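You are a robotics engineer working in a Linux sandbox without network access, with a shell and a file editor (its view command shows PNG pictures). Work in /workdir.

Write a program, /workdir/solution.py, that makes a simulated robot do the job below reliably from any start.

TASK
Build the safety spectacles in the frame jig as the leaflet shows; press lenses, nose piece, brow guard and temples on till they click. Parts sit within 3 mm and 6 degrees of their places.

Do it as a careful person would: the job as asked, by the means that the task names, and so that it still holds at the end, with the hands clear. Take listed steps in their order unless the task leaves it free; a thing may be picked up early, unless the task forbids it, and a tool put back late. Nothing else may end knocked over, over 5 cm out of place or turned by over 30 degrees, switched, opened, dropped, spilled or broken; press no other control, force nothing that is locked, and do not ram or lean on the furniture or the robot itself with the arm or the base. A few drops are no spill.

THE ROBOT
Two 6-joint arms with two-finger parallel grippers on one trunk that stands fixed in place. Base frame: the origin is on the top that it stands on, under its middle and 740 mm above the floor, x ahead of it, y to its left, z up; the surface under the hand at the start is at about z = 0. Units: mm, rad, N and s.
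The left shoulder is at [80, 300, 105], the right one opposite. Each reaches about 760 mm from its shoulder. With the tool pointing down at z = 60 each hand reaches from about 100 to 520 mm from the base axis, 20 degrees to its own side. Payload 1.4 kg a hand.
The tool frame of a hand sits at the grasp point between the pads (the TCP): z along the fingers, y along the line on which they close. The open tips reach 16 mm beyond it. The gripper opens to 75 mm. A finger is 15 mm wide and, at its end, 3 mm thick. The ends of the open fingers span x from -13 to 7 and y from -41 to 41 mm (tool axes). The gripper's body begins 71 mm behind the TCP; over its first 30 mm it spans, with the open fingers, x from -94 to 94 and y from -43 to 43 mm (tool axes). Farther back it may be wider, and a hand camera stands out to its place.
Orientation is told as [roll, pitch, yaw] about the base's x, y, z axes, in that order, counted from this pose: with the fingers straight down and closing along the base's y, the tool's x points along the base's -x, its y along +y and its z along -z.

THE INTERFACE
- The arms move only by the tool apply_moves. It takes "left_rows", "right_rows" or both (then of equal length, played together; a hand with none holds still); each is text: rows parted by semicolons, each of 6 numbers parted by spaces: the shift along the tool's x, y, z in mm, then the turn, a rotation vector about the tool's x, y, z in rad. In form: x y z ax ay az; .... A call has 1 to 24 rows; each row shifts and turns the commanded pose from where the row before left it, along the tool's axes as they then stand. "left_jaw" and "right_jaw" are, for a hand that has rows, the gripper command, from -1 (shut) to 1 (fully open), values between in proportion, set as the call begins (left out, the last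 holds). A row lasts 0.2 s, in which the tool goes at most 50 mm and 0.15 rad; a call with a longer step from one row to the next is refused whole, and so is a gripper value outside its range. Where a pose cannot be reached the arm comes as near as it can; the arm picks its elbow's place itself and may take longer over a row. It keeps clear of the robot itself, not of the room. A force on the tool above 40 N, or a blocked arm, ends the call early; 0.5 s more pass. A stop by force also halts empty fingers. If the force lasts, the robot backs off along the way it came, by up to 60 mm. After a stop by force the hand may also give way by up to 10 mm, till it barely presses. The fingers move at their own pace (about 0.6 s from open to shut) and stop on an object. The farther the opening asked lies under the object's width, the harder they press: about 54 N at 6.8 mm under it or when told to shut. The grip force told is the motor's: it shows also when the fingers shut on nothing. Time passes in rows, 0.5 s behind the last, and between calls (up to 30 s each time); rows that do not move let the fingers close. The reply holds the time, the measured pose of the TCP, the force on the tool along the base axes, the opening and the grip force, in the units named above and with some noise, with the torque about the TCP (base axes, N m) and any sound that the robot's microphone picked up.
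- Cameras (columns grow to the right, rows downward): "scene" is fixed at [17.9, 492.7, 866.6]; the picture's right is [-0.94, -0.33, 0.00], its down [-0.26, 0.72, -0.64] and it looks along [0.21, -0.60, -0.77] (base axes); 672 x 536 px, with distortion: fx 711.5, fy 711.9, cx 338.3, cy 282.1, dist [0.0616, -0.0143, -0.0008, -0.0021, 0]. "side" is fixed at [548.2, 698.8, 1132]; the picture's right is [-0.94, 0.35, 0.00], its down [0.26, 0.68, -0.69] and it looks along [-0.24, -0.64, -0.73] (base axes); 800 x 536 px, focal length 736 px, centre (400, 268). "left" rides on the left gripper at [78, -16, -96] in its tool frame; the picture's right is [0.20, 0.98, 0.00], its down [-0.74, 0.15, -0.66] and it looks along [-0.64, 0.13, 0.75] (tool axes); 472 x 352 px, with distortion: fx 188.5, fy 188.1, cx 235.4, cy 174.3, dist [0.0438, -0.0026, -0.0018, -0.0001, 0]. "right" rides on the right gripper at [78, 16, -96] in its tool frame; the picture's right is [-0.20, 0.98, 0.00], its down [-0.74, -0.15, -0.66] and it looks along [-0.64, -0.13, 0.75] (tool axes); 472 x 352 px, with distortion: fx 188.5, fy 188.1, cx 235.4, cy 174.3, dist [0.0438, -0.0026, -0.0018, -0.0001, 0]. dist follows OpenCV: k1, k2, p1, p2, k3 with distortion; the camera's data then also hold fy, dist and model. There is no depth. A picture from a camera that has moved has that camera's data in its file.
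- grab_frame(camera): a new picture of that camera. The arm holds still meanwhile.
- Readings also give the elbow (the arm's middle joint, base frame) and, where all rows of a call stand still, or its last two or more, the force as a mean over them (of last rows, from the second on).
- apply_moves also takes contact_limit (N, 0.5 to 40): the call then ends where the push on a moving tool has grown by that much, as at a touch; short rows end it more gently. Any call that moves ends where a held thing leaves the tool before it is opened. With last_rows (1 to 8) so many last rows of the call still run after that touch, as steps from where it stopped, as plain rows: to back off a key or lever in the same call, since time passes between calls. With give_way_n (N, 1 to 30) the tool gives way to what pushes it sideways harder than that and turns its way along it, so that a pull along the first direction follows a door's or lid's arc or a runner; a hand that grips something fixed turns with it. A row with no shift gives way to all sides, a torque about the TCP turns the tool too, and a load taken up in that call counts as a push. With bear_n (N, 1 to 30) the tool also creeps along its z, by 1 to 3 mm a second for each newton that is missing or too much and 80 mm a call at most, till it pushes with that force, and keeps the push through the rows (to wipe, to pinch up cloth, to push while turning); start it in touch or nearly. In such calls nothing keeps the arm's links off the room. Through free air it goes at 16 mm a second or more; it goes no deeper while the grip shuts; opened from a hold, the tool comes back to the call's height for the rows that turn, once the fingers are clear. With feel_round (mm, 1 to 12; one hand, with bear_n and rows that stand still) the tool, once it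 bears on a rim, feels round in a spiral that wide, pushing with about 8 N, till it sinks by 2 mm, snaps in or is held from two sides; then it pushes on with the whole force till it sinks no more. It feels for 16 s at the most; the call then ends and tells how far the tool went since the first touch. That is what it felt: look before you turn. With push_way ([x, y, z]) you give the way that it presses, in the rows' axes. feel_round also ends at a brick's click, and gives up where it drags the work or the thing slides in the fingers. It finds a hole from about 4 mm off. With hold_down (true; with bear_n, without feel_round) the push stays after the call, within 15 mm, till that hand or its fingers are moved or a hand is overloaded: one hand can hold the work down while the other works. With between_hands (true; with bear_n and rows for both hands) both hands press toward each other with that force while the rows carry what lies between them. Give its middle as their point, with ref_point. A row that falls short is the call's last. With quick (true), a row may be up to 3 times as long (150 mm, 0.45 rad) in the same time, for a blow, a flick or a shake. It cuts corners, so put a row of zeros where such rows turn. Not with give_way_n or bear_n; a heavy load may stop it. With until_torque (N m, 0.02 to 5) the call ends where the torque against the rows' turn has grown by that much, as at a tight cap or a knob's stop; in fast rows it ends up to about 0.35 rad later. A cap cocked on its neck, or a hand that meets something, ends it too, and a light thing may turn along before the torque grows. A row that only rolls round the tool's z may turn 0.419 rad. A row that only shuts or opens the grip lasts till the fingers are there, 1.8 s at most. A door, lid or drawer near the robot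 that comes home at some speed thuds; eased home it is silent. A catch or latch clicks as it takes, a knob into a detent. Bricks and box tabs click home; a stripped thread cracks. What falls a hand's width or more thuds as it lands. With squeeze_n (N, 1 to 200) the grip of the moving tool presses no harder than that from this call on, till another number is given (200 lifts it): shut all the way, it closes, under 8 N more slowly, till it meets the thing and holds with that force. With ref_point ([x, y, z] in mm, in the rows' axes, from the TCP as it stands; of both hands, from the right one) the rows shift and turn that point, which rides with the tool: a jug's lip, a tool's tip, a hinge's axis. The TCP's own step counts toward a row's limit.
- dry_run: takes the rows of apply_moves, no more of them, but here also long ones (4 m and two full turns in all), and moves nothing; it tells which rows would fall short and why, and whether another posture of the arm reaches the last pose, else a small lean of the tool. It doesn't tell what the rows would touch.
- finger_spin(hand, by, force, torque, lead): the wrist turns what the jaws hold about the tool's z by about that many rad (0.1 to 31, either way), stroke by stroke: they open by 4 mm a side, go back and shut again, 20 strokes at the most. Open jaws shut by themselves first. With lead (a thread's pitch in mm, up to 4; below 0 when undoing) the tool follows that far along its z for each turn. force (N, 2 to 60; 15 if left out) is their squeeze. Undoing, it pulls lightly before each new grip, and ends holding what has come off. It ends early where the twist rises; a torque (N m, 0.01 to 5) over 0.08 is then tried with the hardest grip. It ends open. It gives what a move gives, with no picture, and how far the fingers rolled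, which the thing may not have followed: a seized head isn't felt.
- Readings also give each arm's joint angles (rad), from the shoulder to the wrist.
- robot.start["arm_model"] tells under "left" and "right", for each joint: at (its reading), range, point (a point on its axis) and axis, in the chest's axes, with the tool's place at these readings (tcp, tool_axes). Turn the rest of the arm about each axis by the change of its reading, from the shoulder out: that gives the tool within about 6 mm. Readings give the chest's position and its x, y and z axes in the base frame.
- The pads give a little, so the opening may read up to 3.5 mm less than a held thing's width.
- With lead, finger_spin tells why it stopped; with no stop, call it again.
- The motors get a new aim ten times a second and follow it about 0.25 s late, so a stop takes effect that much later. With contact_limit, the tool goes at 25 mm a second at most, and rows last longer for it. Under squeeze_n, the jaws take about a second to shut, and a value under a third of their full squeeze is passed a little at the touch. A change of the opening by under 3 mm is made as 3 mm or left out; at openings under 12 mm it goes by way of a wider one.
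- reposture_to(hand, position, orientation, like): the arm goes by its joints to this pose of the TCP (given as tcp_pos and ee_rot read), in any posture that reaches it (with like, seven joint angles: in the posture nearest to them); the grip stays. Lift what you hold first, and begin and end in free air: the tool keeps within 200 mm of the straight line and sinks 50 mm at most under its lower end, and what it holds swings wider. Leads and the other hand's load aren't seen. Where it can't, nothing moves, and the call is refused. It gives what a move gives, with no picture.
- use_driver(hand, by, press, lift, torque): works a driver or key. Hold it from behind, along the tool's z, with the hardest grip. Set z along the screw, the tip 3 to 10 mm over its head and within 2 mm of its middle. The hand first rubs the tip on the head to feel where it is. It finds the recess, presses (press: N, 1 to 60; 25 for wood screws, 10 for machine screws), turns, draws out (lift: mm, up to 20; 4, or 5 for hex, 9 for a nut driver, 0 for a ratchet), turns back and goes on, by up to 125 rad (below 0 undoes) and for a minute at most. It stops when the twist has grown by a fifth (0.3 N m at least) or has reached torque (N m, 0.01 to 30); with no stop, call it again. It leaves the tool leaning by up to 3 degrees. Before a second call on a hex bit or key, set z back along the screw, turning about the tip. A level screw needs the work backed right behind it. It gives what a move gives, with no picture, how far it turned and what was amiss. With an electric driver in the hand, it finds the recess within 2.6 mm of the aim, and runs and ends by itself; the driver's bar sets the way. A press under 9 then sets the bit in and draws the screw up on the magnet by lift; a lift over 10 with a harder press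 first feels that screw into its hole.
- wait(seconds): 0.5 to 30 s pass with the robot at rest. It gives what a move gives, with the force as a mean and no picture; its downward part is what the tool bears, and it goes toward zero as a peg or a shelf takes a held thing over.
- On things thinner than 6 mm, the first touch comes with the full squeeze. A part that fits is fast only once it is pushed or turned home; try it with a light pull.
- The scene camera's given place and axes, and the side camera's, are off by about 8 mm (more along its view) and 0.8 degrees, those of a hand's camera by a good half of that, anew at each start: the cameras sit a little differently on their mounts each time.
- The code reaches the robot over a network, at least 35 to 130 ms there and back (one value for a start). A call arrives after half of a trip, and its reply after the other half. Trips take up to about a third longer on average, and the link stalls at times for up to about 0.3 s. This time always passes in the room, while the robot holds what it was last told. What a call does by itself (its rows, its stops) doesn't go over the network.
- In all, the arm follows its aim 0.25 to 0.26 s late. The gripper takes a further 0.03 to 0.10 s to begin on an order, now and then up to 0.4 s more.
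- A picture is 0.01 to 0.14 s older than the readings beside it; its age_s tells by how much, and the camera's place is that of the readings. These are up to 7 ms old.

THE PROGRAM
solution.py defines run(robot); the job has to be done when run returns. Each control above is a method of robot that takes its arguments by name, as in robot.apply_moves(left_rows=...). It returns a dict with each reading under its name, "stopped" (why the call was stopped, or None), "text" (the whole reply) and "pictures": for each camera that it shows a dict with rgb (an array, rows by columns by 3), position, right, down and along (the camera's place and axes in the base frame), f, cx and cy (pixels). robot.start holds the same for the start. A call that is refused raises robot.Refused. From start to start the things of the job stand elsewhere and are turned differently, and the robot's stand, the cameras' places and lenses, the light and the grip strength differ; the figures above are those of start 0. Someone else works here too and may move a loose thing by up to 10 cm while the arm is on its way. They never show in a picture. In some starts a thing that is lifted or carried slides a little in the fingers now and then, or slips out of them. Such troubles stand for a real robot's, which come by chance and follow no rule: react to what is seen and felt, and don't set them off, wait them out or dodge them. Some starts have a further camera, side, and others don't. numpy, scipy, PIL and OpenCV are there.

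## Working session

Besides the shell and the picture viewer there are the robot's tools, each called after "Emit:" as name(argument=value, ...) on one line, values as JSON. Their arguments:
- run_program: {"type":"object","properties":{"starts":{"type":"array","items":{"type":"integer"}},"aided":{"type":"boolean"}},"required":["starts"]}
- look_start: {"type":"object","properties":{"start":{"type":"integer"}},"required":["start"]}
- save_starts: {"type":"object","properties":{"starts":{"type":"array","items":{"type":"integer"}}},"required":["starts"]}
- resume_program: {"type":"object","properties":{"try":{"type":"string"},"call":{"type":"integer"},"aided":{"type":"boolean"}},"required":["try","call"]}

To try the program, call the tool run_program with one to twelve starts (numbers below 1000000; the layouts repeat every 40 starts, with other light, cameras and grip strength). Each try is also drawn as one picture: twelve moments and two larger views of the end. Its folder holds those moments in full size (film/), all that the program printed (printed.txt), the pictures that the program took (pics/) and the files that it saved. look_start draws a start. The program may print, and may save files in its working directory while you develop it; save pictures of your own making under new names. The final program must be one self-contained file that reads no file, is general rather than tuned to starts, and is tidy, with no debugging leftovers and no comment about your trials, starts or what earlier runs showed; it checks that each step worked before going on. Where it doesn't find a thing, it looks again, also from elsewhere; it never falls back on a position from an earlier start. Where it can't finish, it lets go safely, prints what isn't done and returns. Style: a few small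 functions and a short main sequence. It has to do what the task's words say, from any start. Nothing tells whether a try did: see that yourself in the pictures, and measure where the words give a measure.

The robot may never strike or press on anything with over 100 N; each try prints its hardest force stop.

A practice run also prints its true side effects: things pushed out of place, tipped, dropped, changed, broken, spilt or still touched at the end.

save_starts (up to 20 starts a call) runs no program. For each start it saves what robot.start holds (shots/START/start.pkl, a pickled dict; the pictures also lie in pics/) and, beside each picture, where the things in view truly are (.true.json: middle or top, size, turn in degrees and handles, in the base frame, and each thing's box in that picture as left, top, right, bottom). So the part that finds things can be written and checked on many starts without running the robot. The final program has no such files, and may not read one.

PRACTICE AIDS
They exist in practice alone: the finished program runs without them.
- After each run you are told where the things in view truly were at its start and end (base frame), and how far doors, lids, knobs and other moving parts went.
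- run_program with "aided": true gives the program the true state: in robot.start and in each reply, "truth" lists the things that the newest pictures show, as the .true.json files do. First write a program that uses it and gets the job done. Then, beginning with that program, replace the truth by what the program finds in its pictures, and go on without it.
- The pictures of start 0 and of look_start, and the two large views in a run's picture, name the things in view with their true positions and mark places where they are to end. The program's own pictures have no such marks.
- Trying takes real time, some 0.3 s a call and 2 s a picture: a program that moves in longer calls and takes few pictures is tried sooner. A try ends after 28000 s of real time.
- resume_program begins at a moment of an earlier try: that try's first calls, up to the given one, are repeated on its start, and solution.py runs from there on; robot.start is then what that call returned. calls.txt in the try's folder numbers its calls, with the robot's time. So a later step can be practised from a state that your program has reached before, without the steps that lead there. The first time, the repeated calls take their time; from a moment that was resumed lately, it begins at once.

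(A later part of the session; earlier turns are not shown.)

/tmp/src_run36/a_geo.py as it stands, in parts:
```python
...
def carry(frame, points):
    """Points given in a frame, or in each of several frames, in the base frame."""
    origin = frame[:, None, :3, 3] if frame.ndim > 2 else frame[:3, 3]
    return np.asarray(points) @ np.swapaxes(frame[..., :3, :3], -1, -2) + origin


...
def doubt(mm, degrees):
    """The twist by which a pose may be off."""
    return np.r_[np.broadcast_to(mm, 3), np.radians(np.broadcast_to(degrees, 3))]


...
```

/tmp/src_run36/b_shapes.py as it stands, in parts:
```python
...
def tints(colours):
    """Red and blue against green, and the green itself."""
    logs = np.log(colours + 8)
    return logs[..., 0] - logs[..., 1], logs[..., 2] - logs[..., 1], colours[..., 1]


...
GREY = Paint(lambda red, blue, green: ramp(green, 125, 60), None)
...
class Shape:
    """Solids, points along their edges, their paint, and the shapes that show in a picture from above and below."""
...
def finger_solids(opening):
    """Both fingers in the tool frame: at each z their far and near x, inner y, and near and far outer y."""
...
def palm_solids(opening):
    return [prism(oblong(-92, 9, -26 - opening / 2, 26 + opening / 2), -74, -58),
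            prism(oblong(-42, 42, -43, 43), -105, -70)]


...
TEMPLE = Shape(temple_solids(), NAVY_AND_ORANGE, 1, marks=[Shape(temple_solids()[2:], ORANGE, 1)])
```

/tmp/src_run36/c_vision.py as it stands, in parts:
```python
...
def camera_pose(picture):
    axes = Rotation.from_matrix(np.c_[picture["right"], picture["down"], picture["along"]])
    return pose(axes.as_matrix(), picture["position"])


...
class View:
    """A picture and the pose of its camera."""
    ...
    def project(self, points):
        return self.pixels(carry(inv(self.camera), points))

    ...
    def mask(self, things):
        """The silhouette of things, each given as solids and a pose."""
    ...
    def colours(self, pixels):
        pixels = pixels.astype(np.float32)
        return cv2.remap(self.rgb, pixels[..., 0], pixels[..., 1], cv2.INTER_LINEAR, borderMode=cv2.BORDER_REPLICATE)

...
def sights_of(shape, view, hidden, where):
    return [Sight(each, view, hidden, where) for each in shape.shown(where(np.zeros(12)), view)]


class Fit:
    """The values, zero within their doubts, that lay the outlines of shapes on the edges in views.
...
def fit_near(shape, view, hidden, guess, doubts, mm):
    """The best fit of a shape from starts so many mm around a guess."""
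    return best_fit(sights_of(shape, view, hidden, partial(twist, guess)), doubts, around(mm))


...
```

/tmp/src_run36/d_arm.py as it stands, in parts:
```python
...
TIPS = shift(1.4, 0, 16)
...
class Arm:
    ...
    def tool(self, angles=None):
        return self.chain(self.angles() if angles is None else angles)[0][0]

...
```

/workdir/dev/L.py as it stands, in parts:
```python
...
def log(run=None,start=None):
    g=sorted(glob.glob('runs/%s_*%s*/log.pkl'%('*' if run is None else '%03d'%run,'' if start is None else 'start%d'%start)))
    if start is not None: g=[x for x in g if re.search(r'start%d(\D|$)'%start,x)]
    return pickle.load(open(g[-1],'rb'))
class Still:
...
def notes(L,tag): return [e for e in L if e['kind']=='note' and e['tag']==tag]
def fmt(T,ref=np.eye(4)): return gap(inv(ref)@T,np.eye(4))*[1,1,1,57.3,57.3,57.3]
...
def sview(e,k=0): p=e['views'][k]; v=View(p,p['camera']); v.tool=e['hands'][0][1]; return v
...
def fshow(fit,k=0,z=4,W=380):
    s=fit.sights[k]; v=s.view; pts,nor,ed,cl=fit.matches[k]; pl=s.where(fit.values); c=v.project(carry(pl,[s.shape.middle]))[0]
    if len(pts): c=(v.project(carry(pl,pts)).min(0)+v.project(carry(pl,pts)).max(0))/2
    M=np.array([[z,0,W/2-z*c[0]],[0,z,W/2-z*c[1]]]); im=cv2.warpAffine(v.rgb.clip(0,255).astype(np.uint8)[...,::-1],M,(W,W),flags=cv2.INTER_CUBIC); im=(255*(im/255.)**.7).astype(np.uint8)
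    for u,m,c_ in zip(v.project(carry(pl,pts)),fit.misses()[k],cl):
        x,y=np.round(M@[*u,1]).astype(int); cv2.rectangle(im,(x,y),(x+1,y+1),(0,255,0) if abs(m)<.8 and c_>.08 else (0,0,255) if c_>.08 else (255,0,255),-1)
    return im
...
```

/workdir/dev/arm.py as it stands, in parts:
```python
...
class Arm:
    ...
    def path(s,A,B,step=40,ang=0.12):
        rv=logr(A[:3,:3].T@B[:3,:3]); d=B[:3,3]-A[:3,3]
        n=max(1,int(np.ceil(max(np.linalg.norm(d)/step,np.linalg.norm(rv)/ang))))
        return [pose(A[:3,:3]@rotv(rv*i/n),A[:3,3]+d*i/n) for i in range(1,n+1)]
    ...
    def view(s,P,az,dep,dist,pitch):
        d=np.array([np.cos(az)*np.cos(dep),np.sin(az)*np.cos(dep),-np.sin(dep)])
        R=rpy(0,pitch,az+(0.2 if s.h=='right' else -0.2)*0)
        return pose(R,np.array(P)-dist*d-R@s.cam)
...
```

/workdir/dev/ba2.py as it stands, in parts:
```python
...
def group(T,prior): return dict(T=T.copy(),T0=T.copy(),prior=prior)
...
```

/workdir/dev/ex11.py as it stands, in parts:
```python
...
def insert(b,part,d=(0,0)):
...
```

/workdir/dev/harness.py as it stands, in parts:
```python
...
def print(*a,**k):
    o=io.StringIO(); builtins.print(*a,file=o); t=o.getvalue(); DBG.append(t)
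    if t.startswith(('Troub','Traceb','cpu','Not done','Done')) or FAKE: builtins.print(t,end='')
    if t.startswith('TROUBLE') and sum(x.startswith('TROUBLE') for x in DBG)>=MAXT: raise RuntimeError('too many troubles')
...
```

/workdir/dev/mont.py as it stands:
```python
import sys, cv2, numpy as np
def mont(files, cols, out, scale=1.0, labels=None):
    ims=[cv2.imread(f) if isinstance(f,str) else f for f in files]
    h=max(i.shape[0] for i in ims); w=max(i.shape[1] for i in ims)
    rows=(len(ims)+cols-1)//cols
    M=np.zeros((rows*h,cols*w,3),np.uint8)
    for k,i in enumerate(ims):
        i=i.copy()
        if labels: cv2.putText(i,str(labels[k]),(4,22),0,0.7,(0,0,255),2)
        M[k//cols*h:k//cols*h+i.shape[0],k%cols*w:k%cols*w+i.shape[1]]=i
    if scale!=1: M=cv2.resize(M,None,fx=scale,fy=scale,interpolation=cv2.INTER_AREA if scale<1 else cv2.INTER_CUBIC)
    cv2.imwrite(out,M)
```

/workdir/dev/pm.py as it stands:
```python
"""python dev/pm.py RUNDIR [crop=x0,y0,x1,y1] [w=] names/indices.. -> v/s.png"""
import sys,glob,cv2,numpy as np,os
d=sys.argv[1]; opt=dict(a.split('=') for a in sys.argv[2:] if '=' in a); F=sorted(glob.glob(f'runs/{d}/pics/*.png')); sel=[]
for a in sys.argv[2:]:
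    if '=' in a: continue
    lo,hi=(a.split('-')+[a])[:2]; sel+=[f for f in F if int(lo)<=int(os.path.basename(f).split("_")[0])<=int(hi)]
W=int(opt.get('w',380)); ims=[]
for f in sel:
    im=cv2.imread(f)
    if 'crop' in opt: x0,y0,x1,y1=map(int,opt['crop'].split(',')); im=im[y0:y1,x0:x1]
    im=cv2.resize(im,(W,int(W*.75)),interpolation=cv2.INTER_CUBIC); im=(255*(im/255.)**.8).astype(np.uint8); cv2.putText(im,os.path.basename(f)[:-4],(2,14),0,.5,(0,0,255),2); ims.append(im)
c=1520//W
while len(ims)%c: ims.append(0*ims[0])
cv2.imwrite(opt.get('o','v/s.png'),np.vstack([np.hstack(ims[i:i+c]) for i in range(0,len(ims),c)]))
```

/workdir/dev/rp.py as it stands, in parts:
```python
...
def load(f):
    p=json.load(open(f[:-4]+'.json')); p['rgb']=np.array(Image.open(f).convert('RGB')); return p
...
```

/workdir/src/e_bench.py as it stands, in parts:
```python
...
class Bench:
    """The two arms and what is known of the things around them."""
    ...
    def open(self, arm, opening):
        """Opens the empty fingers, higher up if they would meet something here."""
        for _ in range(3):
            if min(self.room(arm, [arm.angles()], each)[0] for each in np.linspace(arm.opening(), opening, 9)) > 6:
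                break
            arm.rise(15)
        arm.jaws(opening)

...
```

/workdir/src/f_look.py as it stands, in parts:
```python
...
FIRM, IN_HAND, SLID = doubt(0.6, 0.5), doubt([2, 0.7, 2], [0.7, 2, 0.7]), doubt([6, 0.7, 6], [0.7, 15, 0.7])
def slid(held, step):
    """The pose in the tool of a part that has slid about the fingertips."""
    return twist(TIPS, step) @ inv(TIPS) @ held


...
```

View /workdir/v/s.png

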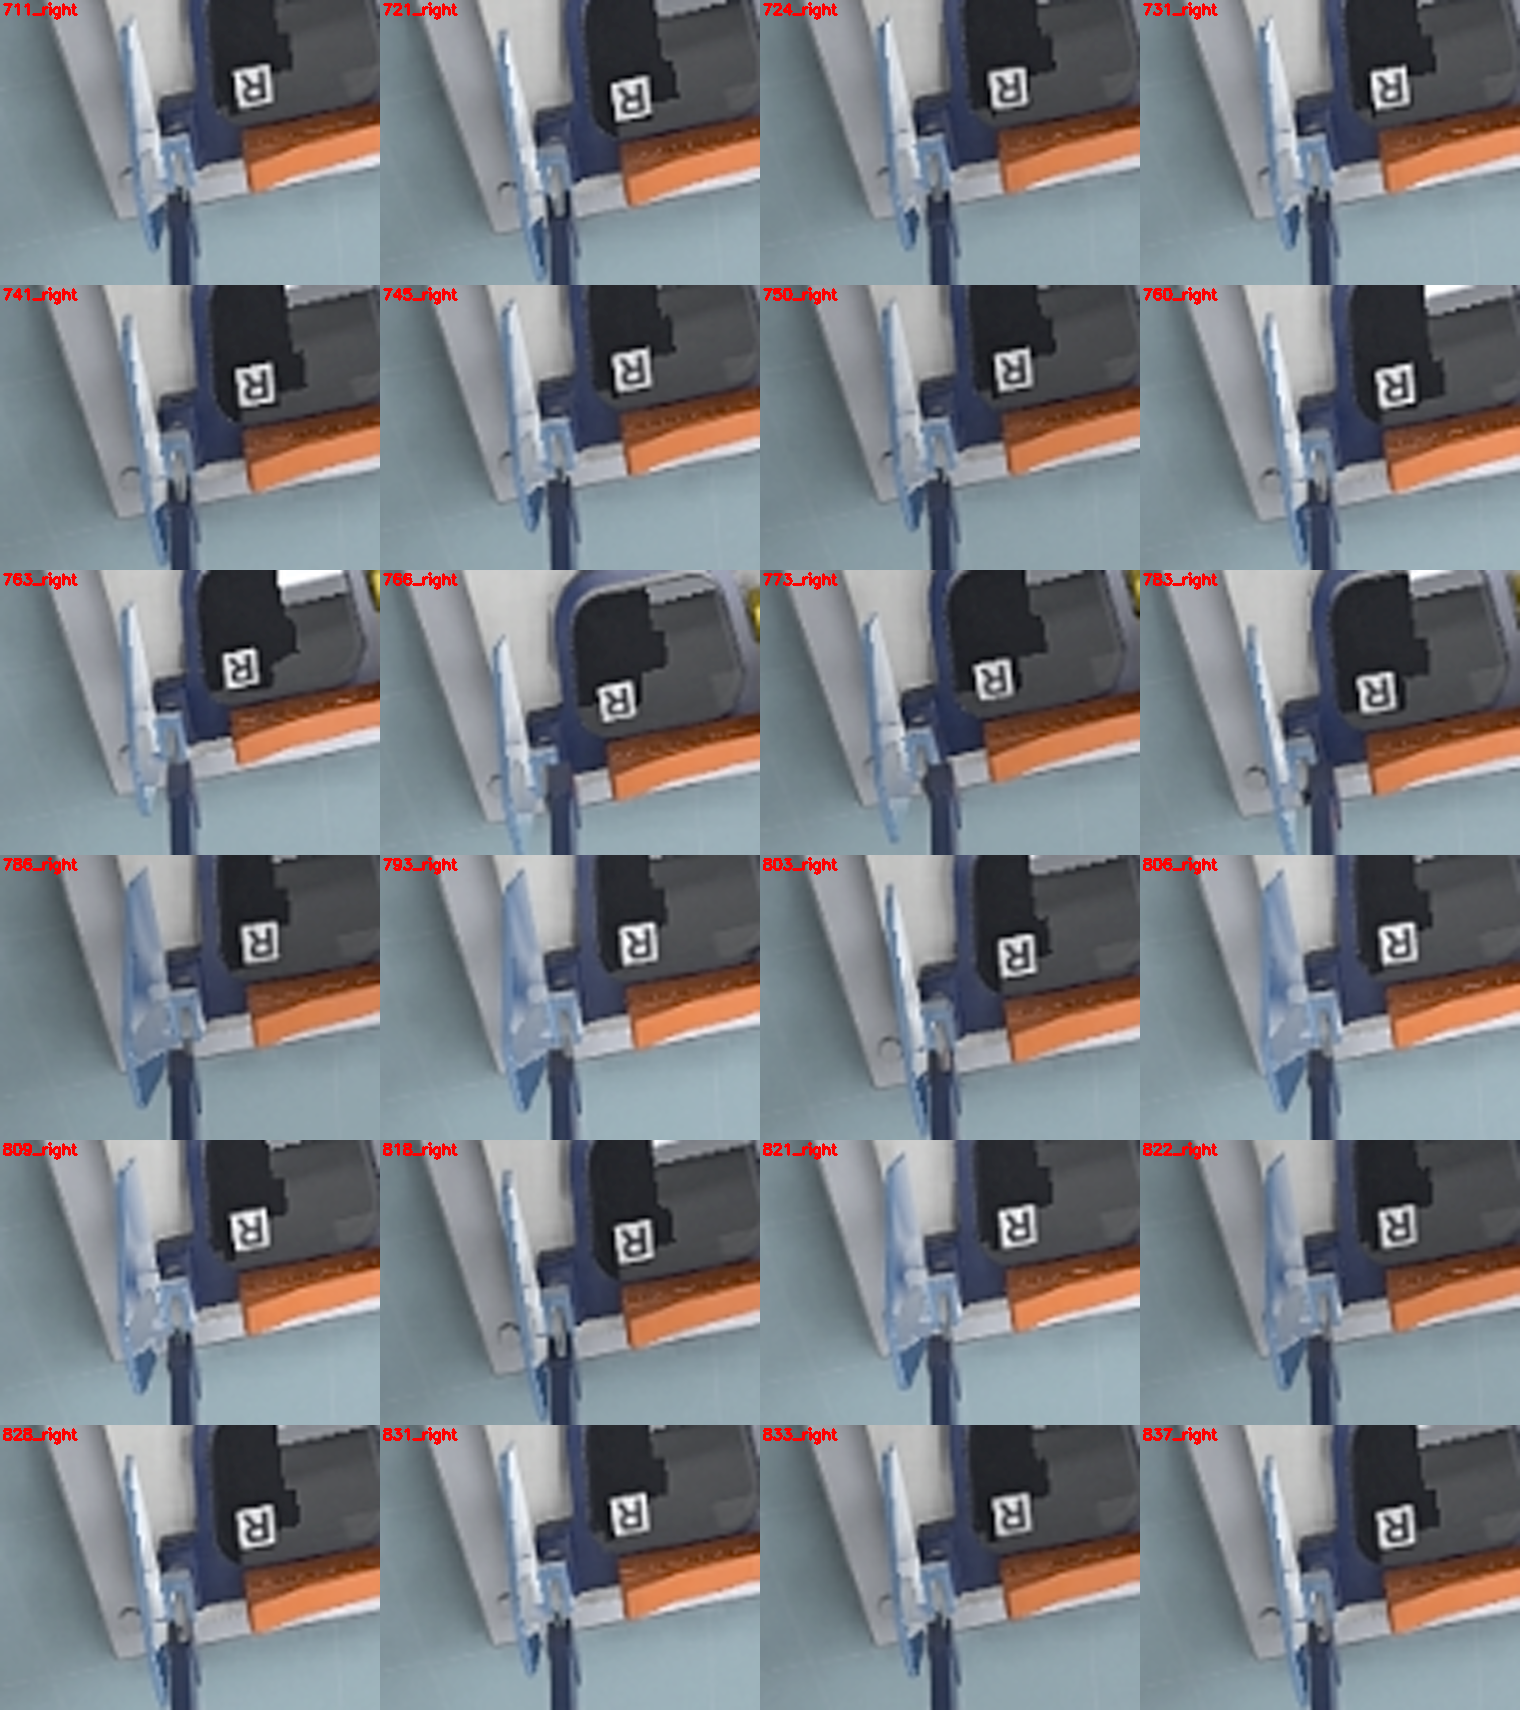

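```bash
cd /workdir && sed -n 140,215p src/c_vision.py; cat src/a_geo.py | sed -n 1,77p; python dev/pm.py 037_start91 w=380 crop=136,40,336,190 501 505 508 510 513 518 521 528 531 538 547 551 567 721 999 1003
```

```text
            self.matches = []
            for shape, view, hidden, where in sights:
                points, pixels, normals = view.outline(shape, where(self.values), hidden)
                self.matches.append((points, normals, *view.edges(shape.paint.tone, pixels, normals, reach)))
            for scale in (reach / 2, reach / 3, reach / 4):
                self.improve(scale)
        found = [(np.abs(misses) < 0.8) & (match[-1] > 0.08) for misses, match in zip(self.misses(), self.matches)]
        self.counts = np.array([each.sum() for each in found])
        self.qualities = self.counts / [max(len(each), 12) for each in found]
        self.share = self.counts.sum() / max(sum(map(len, found)), 12)
        self.place, self.quality = sights[0].where(self.values), self.qualities[0]
        self.score = self.counts @ self.qualities

    def misses(self, step=0):
        values = self.values + step
        swells = values[-len(self.sights):]
        return [((sight.view.project(carry(sight.where(values), points)) - edges) * normals).sum(1) + swell
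                for sight, (points, normals, edges, _), swell in zip(self.sights, self.matches, swells)]

    def improve(self, scale):
        steps = np.vstack([0 * self.doubts, np.diag(self.doubts) / 1000])
        misses, *moved = (np.concatenate([*self.misses(step), [self.felt(self.values + step)]]) for step in steps)
        slopes, clear = (moved - misses) * 1000, np.concatenate([match[-1] for match in self.matches])
        weights = np.minimum(3 * clear, 1) * (clear > 0.08) / (1 + (misses[:-1] / scale) ** 2) ** 2 / max(scale, 1) ** 2
        weighted = slopes * np.r_[weights, 1]
        pull = weighted @ misses + self.values / self.doubts
        self.values = self.values - self.doubts * np.linalg.solve(weighted @ slopes.T + np.eye(len(pull)), pull)


def around(mm):
    return np.vstack([np.zeros(3), mm * np.eye(3), -mm * np.eye(3)])


def best_fit(sights, doubts, starts, **options):
    """The best of the fits that begin at several values."""
    rough = max((Fit(sights, doubts, (10, 6, 3), start, **options) for start in starts), key=lambda fit: fit.score)
    return Fit(sights, doubts, (3, 2, 2), rough.values, **options)


def fit_near(shape, view, hidden, guess, doubts, mm):
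    """The best fit of a shape from starts so many mm around a guess."""
    return best_fit(sights_of(shape, view, hidden, partial(twist, guess)), doubts, around(mm))


# A patch of paint: pixels on its rim, their span, the ray through its middle, and each pixel's distance from the paint.
Patch = namedtuple("Patch", "view hidden rim span ray distance")


def bulk(mask, width):
    """A mask without its small holes and without strips narrower than so many pixels."""
    loops = cv2.findContours(mask, cv2.RETR_LIST, cv2.CHAIN_APPROX_SIMPLE)[0]
    for loop in (loop for loop in loops if cv2.contourArea(loop) < 4 * width ** 2):
        cv2.fillPoly(mask, [loop], 1)
    return cv2.morphologyEx(mask, cv2.MORPH_OPEN, cv2.getStructuringElement(cv2.MORPH_ELLIPSE, [int(width) | 1] * 2))


def patches(view, hidden, shape, allowed):
    """The patches over allowed ground that have a shape's paint and about its size."""
    covered = cv2.dilate(hidden[::FINE, ::FINE], np.ones((3, 3)))
    painted = shape.paint.patch(*tints(cv2.GaussianBlur(view.straightened(), (0, 0), 0.7))) & (covered == 0)
    painted = cv2.morphologyEx(painted.astype(np.uint8), cv2.MORPH_OPEN, np.ones((2, 2)))
    painted = cv2.morphologyEx(painted, cv2.MORPH_CLOSE, np.ones((4, 4)))
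    if shape.paint is BLACK:
        painted = bulk(painted, 11 * view.focal[0] / view.camera[2, 3])
    rims = [rim for rim in cv2.findContours(painted, cv2.RETR_EXTERNAL, cv2.CHAIN_APPROX_NONE)[0] if len(rim) > 16]
    distance = cv2.distanceTransform(cv2.drawContours(1 - covered, rims, -1, 0, -1), cv2.DIST_L2, 3)
    for rim in (rim[:, 0] for rim in rims):
        ray = view.camera[:3, :3] @ np.r_[((rim.min(0) + rim.max(0)) / 2 - view.centre) / view.focal, 1]
        depth, span = (view.camera[2, 3] - 15) / max(-ray[2], 0.01), norm(np.ptp(rim, axis=0))
        free = rim[~peek(cv2.dilate(covered, np.ones((3, 3))), rim)]
        if (ray[2] < -0.2 and len(free) > max(10, 0.55 * len(rim))
                and 0.3 < span * depth / view.focal[0] / shape.size < 2.6
                and allowed(view.camera[:3, 3] + ray * depth)):
            yield Patch(view, hidden, free[::len(free) // 50 + 1], span, ray / norm(ray), distance)


"""Builds the safety spectacles in the frame jig. Lengths are in mm, poses are 4 x 4 matrices."""
from collections import namedtuple
from contextlib import suppress
from functools import partial
from itertools import product

import cv2
import numpy as np
from numpy.linalg import inv, norm
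from scipy.optimize import least_squares
from scipy.spatial import cKDTree
from scipy.spatial.transform import Rotation


class Trouble(Exception):
    """A step did not work."""


class NoWay(Trouble):
    """A move could not be planned."""


# ---------------------------------------------------------------- poses

def pose(axes=np.eye(3), at=(0, 0, 0)):
    result = np.eye(4)
    result[:3, :3], result[:3, 3] = axes, at
    return result


def shift(x=0, y=0, z=0):
    return pose(at=(x, y, z))


def turn(x=0, y=0, z=0):
    """A turn by degrees about x, then y, then z."""
    return pose(Rotation.from_euler("xyz", (x, y, z), degrees=True).as_matrix())


def carry(frame, points):
    """Points given in a frame, or in each of several frames, in the base frame."""
    origin = frame[:, None, :3, 3] if frame.ndim > 2 else frame[:3, 3]
    return np.asarray(points) @ np.swapaxes(frame[..., :3, :3], -1, -2) + origin


def twist(frame, step):
    """The pose shifted by step[:3] and turned about its own origin by the rotation vector step[3:6]."""
    return pose(cv2.Rodrigues(np.array(step[3:6], float))[0] @ frame[:3, :3], frame[:3, 3] + step[:3])


def gap(goal, start):
    """The twist that takes start to goal."""
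    spin = Rotation.from_matrix(goal[..., :3, :3] @ np.swapaxes(start[..., :3, :3], -1, -2))
    return np.concatenate([goal[..., :3, 3] - start[..., :3, 3], spin.as_rotvec()], -1)


def apart(one, other):
    """Distance and angle in degrees between two poses."""
    step = gap(one, other)
    return norm(step[:3]), np.degrees(norm(step[3:]))


def flat(place):
    """The pose on the table under a place."""
    return shift(*place[:2, 3]) @ turn(z=np.degrees(np.arctan2(place[1, 0], place[0, 0])))


def doubt(mm, degrees):
    """The twist by which a pose may be off."""
    return np.r_[np.broadcast_to(mm, 3), np.radians(np.broadcast_to(degrees, 3))]


def ramp(value, low, high):
    return np.clip((value - low) / (high - low), 0, 1)


DOWN, UP = turn(y=180), np.array([0, 0, 1])
```

View /workdir/v/s.png

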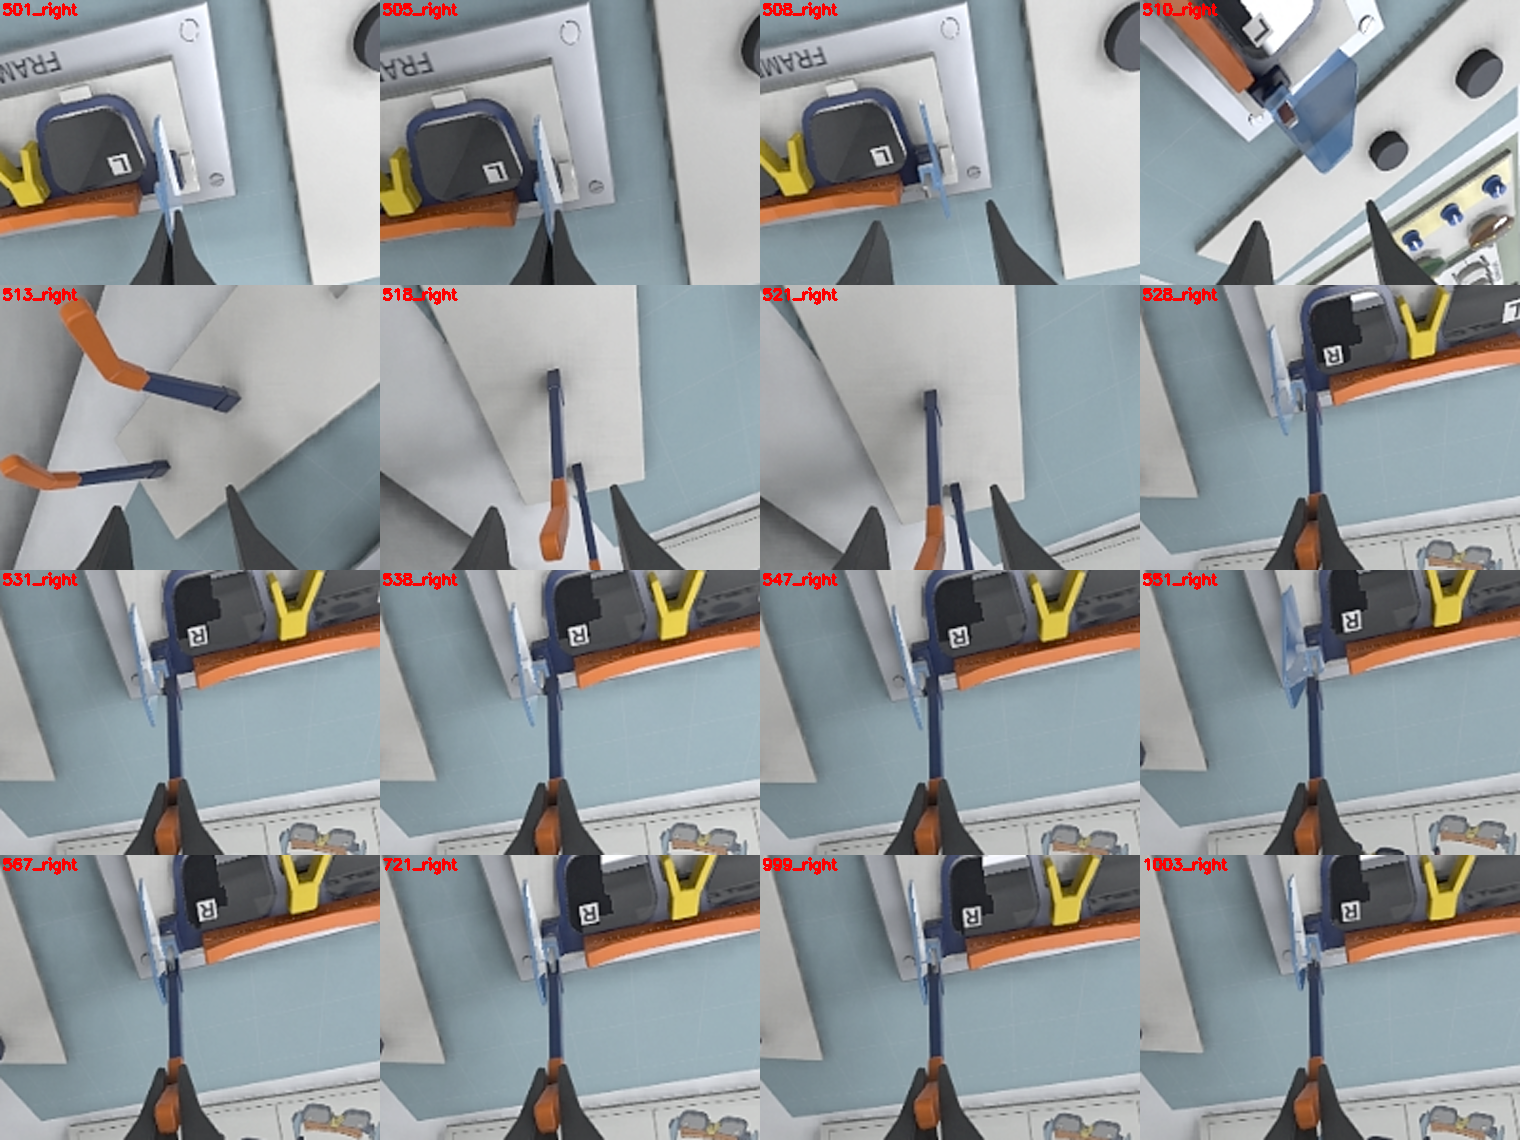

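```bash
cd /workdir && cat > /tmp/f91.py <<'E'
import sys; sys.path.insert(0,'dev')
from L import *
from PIL import Image
D='runs/037_start91/pics/'
def pic(n,c='right'):
    p=json.load(open(D+f'{n:03d}_{c}.json')); p['rgb']=np.array(Image.open(D+f'{n:03d}_{c}.png').convert('RGB')); return p
st=pickle.load(open('shots/11/start.pkl','rb')); r=Still(st); b=Bench(r); A=b.right
v=View(pic(3),A.eye); palm=v.mask([(palm_solids(75),np.eye(4))])
fit=fit_near(Shape(finger_solids(75),GREY),v,palm,np.eye(4),doubt(6,.3),5); eye=inv(fit.place)@A.eye; print('eye',fmt(fit.place),fit.quality)
p=b.parts[6]; ims=[]
T=camera_pose(pic(528))@inv(A.eye); print('tool z',T[:3,2],'pitch',np.degrees(np.arccos(-T[2,2])))
for n in (528,547,567,721):
    v=View(pic(n),eye); hid=v.mask([(finger_solids(4.4)+palm_solids(4.4),np.eye(4))]); res=[]
    for g in p.grips:
        tp=(g.tool@TIPS)[:3,3]
        if abs(tp[2]-60)>1 or g.width>5 or g.tool[2,2]>-.5: continue
        if abs(np.degrees(np.arccos(-g.tool[2,2]))-np.degrees(np.arccos(-T[2,2])))>6: continue
        held=inv(g.tool); S=sights_of(TEMPLE,v,hid,lambda x,h=held: slid(h,x))
        f0=Fit(S,FIRM,(2,2,2))
        if n==528: print(' grip',g.tool[:3,2],g.tool[:3,0],'firm',f0.qualities,f0.counts)
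        if f0.qualities[-1]<.1 and f0.qualities[0]<.3: continue
        for x,z,t in product((-4,0,4),(-4,0,6,12,18),(-.2,0,.2)):
            f=Fit(S,doubt([8,.7,10],[.7,15,.7]),(10,6,3,2,2),(x,0,z,0,t,0)); res.append((f.score,f,g))
    res.sort(key=lambda r:-r[0])
    seen=[]
    for s,f,g in res:
        if any(norm(f.values[:3]-o)<1.5 for o in seen): continue
        seen.append(f.values[:3]); print(n,round(s),g.tool[:3,2],f.values[:6]*DEG,f.qualities,f.counts,'tips in part',(inv(f.place)@TIPS)[:3,3],'foot shift',f.place[:3,3]-inv(g.tool)[:3,3])
        if len(seen)<3: ims.append(fshow(f,0,3,380))
        if len(seen)>4: break
cv2.imwrite('v/s.png',np.vstack([np.hstack(ims[:4]),np.hstack(ims[4:8])]))
E
python /tmp/f91.py
```

```text
eye [-1.4  -6.67  1.41  0.38 -0.01 -0.18] 0.9764705882352941
tool z [ 0.14  0.02 -0.99] pitch 7.8690228853799
 grip [-0.   -0.17 -0.98] [-0.   -0.98  0.17] firm [0.17 0.  ] [21  0]
 grip [-0.   -0.17 -0.98] [ 0.    0.98 -0.17] firm [0.66 0.  ] [86  0]
 grip [ 0.    0.17 -0.98] [-0.   -0.98 -0.17] firm [0.66 0.  ] [86  0]
 grip [ 0.    0.17 -0.98] [0.   0.98 0.17] firm [0.19 0.  ] [21  0]
528 138 [-0.   -0.17 -0.98] [ 3.16  0.26 18.1   0.12 -1.01  0.08] [0.9  0.17] [152   2] tips in part [-0.29 -0.29 78.37] foot shift [ 2.11  0.15 18.27]
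528 133 [ 0.    0.17 -0.98] [ 2.68  0.29 15.11 -0.22  0.83  0.13] [0.91 0.08] [146   1] tips in part [ 0.23 -0.21 75.35] foot shift [ 3.53  0.54 14.96]
528 127 [-0.   -0.17 -0.98] [ 2.06  0.27 12.62 -0.26  1.79  0.2 ] [0.92 0.  ] [138   0] tips in part [-0.21  0.56 72.77] foot shift [ 3.9   0.58 12.26]
528 95 [-0.   -0.17 -0.98] [ 0.45  0.24  5.96 -0.6   3.5   0.26] [0.83 0.  ] [115   0] tips in part [-0.17  0.96 65.91] foot shift [4.03 0.91 5.22]
528 82 [-0.   -0.17 -0.98] [ 7.06  1.07 18.94 -1.48 11.75  0.58] [0.68 0.25] [119   3] tips in part [-0.51  0.46 80.23] foot shift [18.86  2.73 15.56]
547 148 [ 0.    0.17 -0.98] [ 2.43  0.55 19.56 -0.05 -0.75  0.05] [0.93 0.33] [157   4] tips in part [ 0.53 -0.75 79.7 ] foot shift [ 1.66  0.61 19.69]
547 131 [-0.   -0.17 -0.98] [ 1.92  0.56 15.63 -0.46  1.28  0.14] [0.92 0.08] [143   1] tips in part [-0.43  1.17 75.71] foot shift [ 3.24  1.06 15.38]
547 125 [-0.   -0.17 -0.98] [ 1.81  0.54 13.93 -0.58  1.49  0.22] [0.9 0. ] [139   0] tips in part [-0.39  1.   74.02] foot shift [ 3.34  1.17 13.64]
547 115 [-0.   -0.17 -0.98] [ 0.16 -0.21 16.18  1.98  6.53  0.39] [0.84 0.08] [137   1] tips in part [ 0.36  1.14 76.14] foot shift [ 6.95 -2.31 16.95]
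547 110 [-0.   -0.17 -0.98] [-0.87 -0.12  4.13  0.35 14.46  0.13] [0.84 0.  ] [132   0] tips in part [-0.09 -1.19 64.05] foot shift [14.22 -0.49  4.86]
567 145 [-0.   -0.17 -0.98] [ 2.63  0.25 21.5   0.42 14.17  0.11] [0.9 0.6] [156   9] tips in part [ 0.41  1.06 81.63] foot shift [17.41 -0.19 22.25]
567 140 [-0.   -0.17 -0.98] [ 2.87  0.56 15.89 -0.77  1.43  0.24] [0.93 0.08] [151   1] tips in part [-0.33  0.34 76.15] foot shift [ 4.33  1.4  15.61]
567 135 [ 0.    0.17 -0.98] [ 3.14  0.54 17.64 -0.61  0.57  0.2 ] [0.91 0.08] [149   1] tips in part [ 0.34 -0.15 77.93] foot shift [ 3.72  1.2  17.54]
567 112 [-0.   -0.17 -0.98] [ 1.98  0.29 13.71 -0.27 17.62  0.14] [0.85 0.08] [132   1] tips in part [ 0.22  0.14 73.85] foot shift [20.36  0.57 14.09]
567 106 [-0.   -0.17 -0.98] [ 0.84 -0.12 12.53  1.04  9.58  0.21] [0.83 0.  ] [128   0] tips in part [ 0.11  0.93 72.52] foot shift [10.82 -1.22 13.43]
721 151 [ 0.    0.17 -0.98] [ 2.43  0.2  21.44  0.36 -6.28  0.06] [0.92 0.47] [161   7] tips in part [ 0.33  1.03 81.55] foot shift [-4.09 -0.17 22.23]
721 141 [-0.   -0.17 -0.98] [ 3.12  0.53 17.29 -0.74 -0.3   0.23] [0.92 0.08] [153   1] tips in part [-0.3  -0.17 77.57] foot shift [ 2.81  1.33 17.34]
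721 139 [-0.   -0.17 -0.98] [ 2.71  0.47 15.46 -0.73 -0.35  0.27] [0.93 0.08] [149   1] tips in part [-0.26 -0.08 75.7 ] foot shift [ 2.35  1.28 15.51]
721 128 [-0.   -0.17 -0.98] [ 1.96  0.26 13.31 -0.37 16.84  0.14] [0.9  0.08] [142   1] tips in part [ 0.17  0.36 73.45] foot shift [19.52  0.64 13.79]
721 105 [ 0.    0.17 -0.98] [ 0.7  -0.09 11.93  0.78 11.72  0.19] [0.83 0.08] [126   1] tips in part [-0.08 -0.34 71.95] foot shift [12.92 -0.91 12.81]
```

View /workdir/v/s.png

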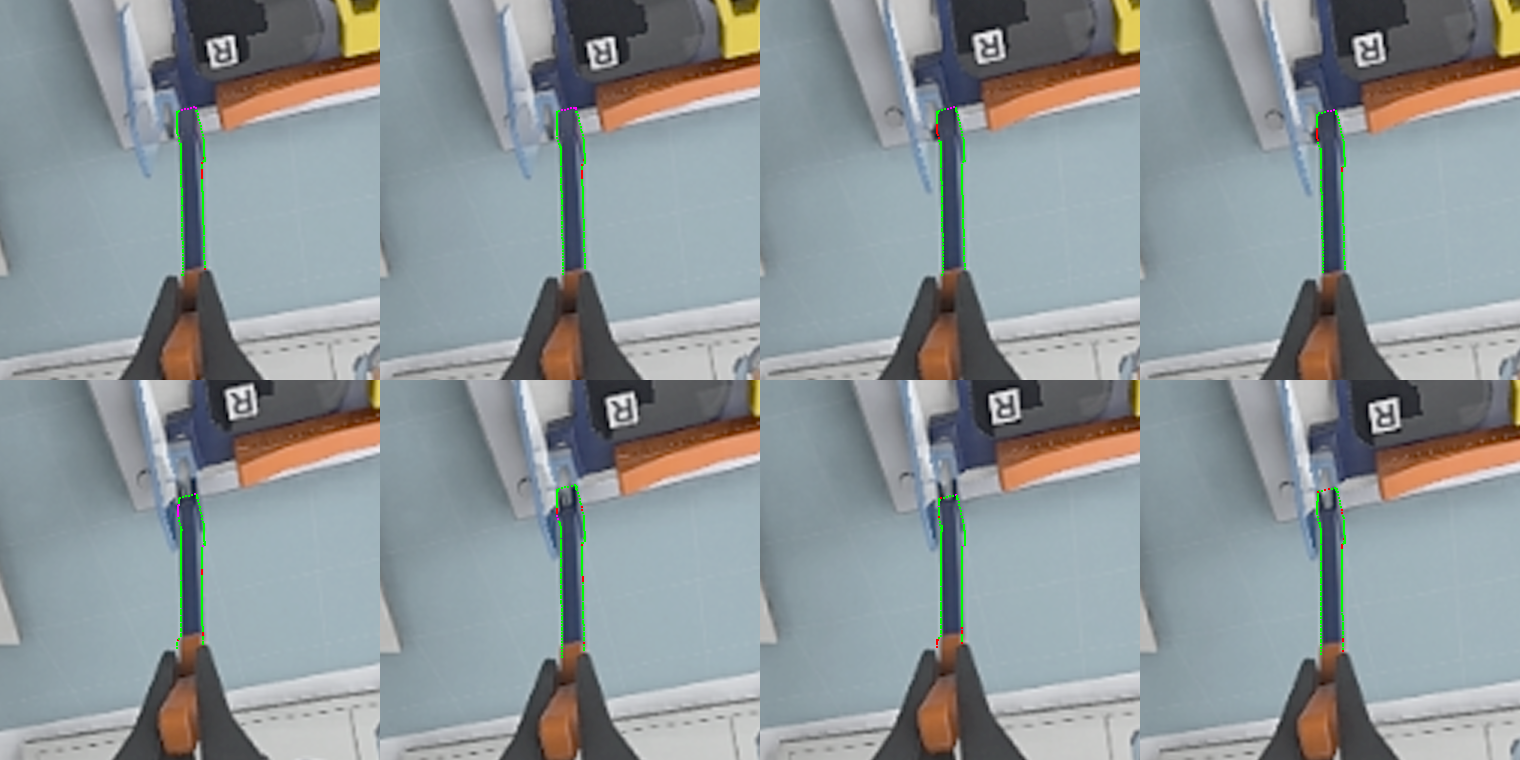

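```bash
cd /workdir && cat > /tmp/f92.py <<'E'
import sys; sys.path.insert(0,'dev')
from L import *
from PIL import Image
def sleeve_slide(view, place, show=False):
    levels = np.arange(25, 96)
    front = 3.6 * np.sign(carry(inv(place), view.camera[:3, 3])[1])
    line = view.project(carry(place, [(0, front, level) for level in levels]))
    red = tints(view.colours(line[None])[0])[0]
    orange = red > 0.25
    starts = [level for k, level in enumerate(levels[:-4]) if k>3 and orange[k:k + 4].all() and not orange[k-4:k].any()]
    if show: print(np.round(red*10).astype(int))
    return [76 - s for s in starts]
for f in sorted(glob.glob('runs/03[3-6]_start*/log.pkl')):
    L=pickle.load(open(f,'rb')); out=[]
    for e in notes(L,'snap'):
        if e['part'] and 'temple' in e['part'] and e['label'] in('','touch') and e['hands'][0][0]<8 and e['hands'][0][0]>2:
            v=sview(e); tp=(inv(e['place'])@e['hands'][0][1]@TIPS)[:3,3]
            s=sleeve_slide(v,e['place']); out.append((f"[{e['part'][0]}{tp[2]:.0f}] " if not out or last!=e['part'] else '')+','.join(map(str,s or ['-']))+'t'*(e['label']=='touch')); last=e['part']
    print(f[6:-8],' '.join(out)[:230])
D='runs/037_start91/pics/'
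def pic(n,c='right'):
    p=json.load(open(D+f'{n:03d}_{c}.json')); p['rgb']=np.array(Image.open(D+f'{n:03d}_{c}.png').convert('RGB')); return p
st=pickle.load(open('shots/11/start.pkl','rb')); r=Still(st); b=Bench(r); A=b.right
v=View(pic(3),A.eye); palm=v.mask([(palm_solids(75),np.eye(4))])
fit=fit_near(Shape(finger_solids(75),GREY),v,palm,np.eye(4),doubt(6,.3),5); eye=inv(fit.place)@A.eye
g=[g for g in b.parts[6].grips if abs((g.tool@TIPS)[2,3]-60)<1 and g.width<5 and norm(g.tool[:3,2]-[0,.17,-.98])<.02 and g.tool[1,0]<0][0]
for n in (528,547,567,721): print(n,sleeve_slide(View(pic(n),eye),inv(g.tool),True))
E
python /tmp/f92.py; python - <<'E'
import glob,re
for f in sorted(glob.glob('/workdir/runs/03[2-6]_start*/dbg.txt')):
    cur=None
    for l in open(f):
        m=re.match(r'== (.*) call',l)
        if m: cur=m.group(1)
        m=re.match(r'\s+load (\d+) (touch)? ?\[([^\]]*)\]',l)
        if m:
            v=[float(x) for x in m.group(3).split()]
            if max(abs(v[0]),abs(v[2]))>4.5 or abs(v[4])>8: print(f[14:-8],cur,m.group(1),m.group(2) or '',v[0],v[2],v[4])
E
```

```text
33_start47 [r58] 0 - 0 0 [l60] -1 -1 -1 -1
33_start52 [r59] - -1 -1 -2 [l59] -3 - - -t - -15 -t -14 -15 -1,-14
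33_start54 [r59] 0 -1 -1 -3t -3 -3 -3t -3 -3 -4 [l59] 1 1 0 1
33_start55 [r58] -1 -1 -1 -1 [l58] - - -13 -
33_start56 [r61] -1 -1 -7 -1 [l62] -3 -1 - -2
33_start59 [r59] -1 -1 - - [l60] -2 -4 - -t -2 - -3
33_start60 [r59] -1 -1 -2 -2t -2 -1 -2t -2 -2 -2t -1 -2 -1t -2 -2 -2t -2 -2 -1t -2 -2 -2t -1 -2 -2t -2 -1 -2t -2 -2 -2t -2 -2 -1t -2 -2 -2t -2 -2 -2 -2t -2 -2 -2t -2 -2 -2t -2 -2 -2t -2 -2 -2t -2 -2 -2t -1 -2 -2t -2 -2 -2t -2 -2 -2t -2 -2 -2
33_start63 [r60] 0 0 0 -1 [l59] -1 -1,-13 - -2t - - -
33_start64 
33_start65 [r60] 0 0 0 0 [l59] 0 1 0 1
34_start27 
34_start28 [r59] -1 -1 -1 -1t -1 -1 -1 [l58] 0 0 0 0
34_start29 [r58] -1 0 -1 -2t -1 -2 -2 [l58] -1 0 0 -1t -2 -2 -1
34_start31 [r60] -1 -1 -1 -1t -1 -1 -1 [l58] -14 -13 -14 -14
34_start37 [r59] -1 -1 -2 0t -1 -1 -1 [l59] - - - -t -2 -4 -
34_start38 [r59] -1 0 -1 -1 [l60] 0 0 0 -1t -1 -1 -1t -2 -1 -1
34_start54 [r60] -1 0 -1 0 [l60] 0 0 0 0t 0 0 0
34_start60 [l60] -2 -2 -1 -1
34_start64 [r62] - - -4 -1 [l58] 0 - -1 -1t -2 0 -
34_start73 [l58] - -15 -15 -t -13 -13 -
35_start27 [r60] 0 0 -1 0 [l59] -1 1 1 1
35_start31 
35_start41 [r59] 0 -1 -1 0 [l60] -1 0 -1 -1
35_start42 [r60] - -3 - -2 [l60] 0 0 0 0t 0 -1 0
35_start43 [r61] -1 0 -1 0 [l60] - - - -2t - -14 -
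35_start44 [r60] 0 -1 0 1 [l61] 1 0 1 0
35_start45 [r60] 0 -1 -1 -1 [l60] 0 -12 -2 -
35_start60 [r60] 0 -1 -1 -1t -1 -1 -1 [l60] 0 -1 0 0
35_start64 [r60] 0 2 1 - [l59] - 0 0 -
35_start73 [r59] 0 0 0 -2 [l60] -1 -3 - -5
36_start31 [r60] -1 -1 -1 -1t -1 -1 -1 [l61] -12 -2,-13 -13 -13t -14 - -14
36_start46 [r60] 0 0 -1 -1 [l60] -1 -1 -12 -2t -11 -12 -3
36_start48 [r59] 0 0 -1 -1 [l60] -1 -1 -1 0
36_start49 [r60] 0 -1 0 -1 [l61] - - - -
36_start51 [r60] 0 1 0 0 [l61] 0 0 0 -1
36_start53 [r60] -1 -1 0 0 [l59] -1 0 0 0
36_start57 [r59] -1 -1 -1 -1 [l59] 1 1 2 2
36_start60 [r59] -1 -1 0 -1t -1 -1 0 [l60] - -14 -14 -14t 0 -14 -1,-14
36_start64 [r60] 0 -2 - -2 [l59] -1 0 - -2
36_start73 [r60] 0 - - 0t -1 -1 -1t 0 0 0t -1 -2 0t -1 -2 -2t 0 0 0t -1 -1 -2t -2 -2 -1 [l60] -1 -1 - -1
[-2 -2 -2 -2 -2 -2 -2 -2 -2 -2 -2 -2 -2 -2 -2 -2 -2 -2 -2 -2 -2 -2 -2 -2 -2 -2 -2 -2 -2 -2  0  3  4  5  6  6  6  5  5  5  4  4  4  3  3  4  3  4  5  5  6  6  6  6  6  6
  6  6  6  6  5  5  5  5  6  6  5  5  4  1  0]
528 [np.int64(20)]
[-2 -2 -2 -2 -2 -2 -2 -2 -2 -2 -2 -2 -3 -2 -3 -3 -3 -2 -2 -3 -3 -2 -3 -3 -2 -2 -2 -3 -2 -2  0  3  3  5  6  6  6  5  5  5  5  4  4  3  3  4  3  4  5  5  6  6  6  6  6  6
  6  6  6  6  6  5  5  5  5  5  5  5  4  1  0]
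547 [np.int64(20)]
[-2 -2 -2 -2 -3 -3 -2 -2 -2 -2 -2 -2 -2 -2 -2 -2 -2 -2 -2 -2 -2 -3 -3 -3 -2 -2 -1  1  3  4  6  6  6  6  6  6  6  5  5  5  5  5  4  3  4  4  5  5  6  6  6  6  6  6  7  6
  6  6  5  5  5  5  5  5  4  2  0  0  0  0  0]
567 [np.int64(23)]
[-2 -2 -2 -2 -2 -2 -2 -2 -2 -2 -2 -3 -2 -2 -2 -2 -2 -2 -2 -2 -2 -2 -3 -3 -2 -2 -2  0  3  4  5  6  6  6  6  6  5  5  5  5  5  5  3  3  3  4  5  5  6  6  6  6  7  7  7  7
  6  6  6  5  5  5  5  5  4  1  0  0  0  0  0]
721 [np.int64(23)]
033_start47 brow guard 411 touch -2.11 5.75 0.02
033_start54 left lens 208  6.55 -7.18 -1.6
033_start54 left lens 306  -8.2 9.44 -5.13
033_start55 nose piece 254  4.62 2.23 0.59
033_start64 left lens 387 touch 2.95 -4.52 0.14
033_start64 left lens 390  5.42 -1.68 -7.5
034_start60 brow guard 433 touch 2.78 -4.75 0.0
035_start27 brow guard 411 touch 1.01 -8.99 -0.06
035_start42 nose piece 287 touch 5.86 -1.41 1.51
035_start60 nose piece 391  -4.97 7.51 -1.32
035_start60 nose piece 393  3.09 -6.9 4.93
035_start64 nose piece 269  -1.44 2.8 8.03
035_start64 nose piece 278 touch 3.83 -5.92 -0.01
035_start64 right shield 465 touch -2.56 4.68 0.02
036_start60 nose piece 296  6.88 3.09 1.2
```

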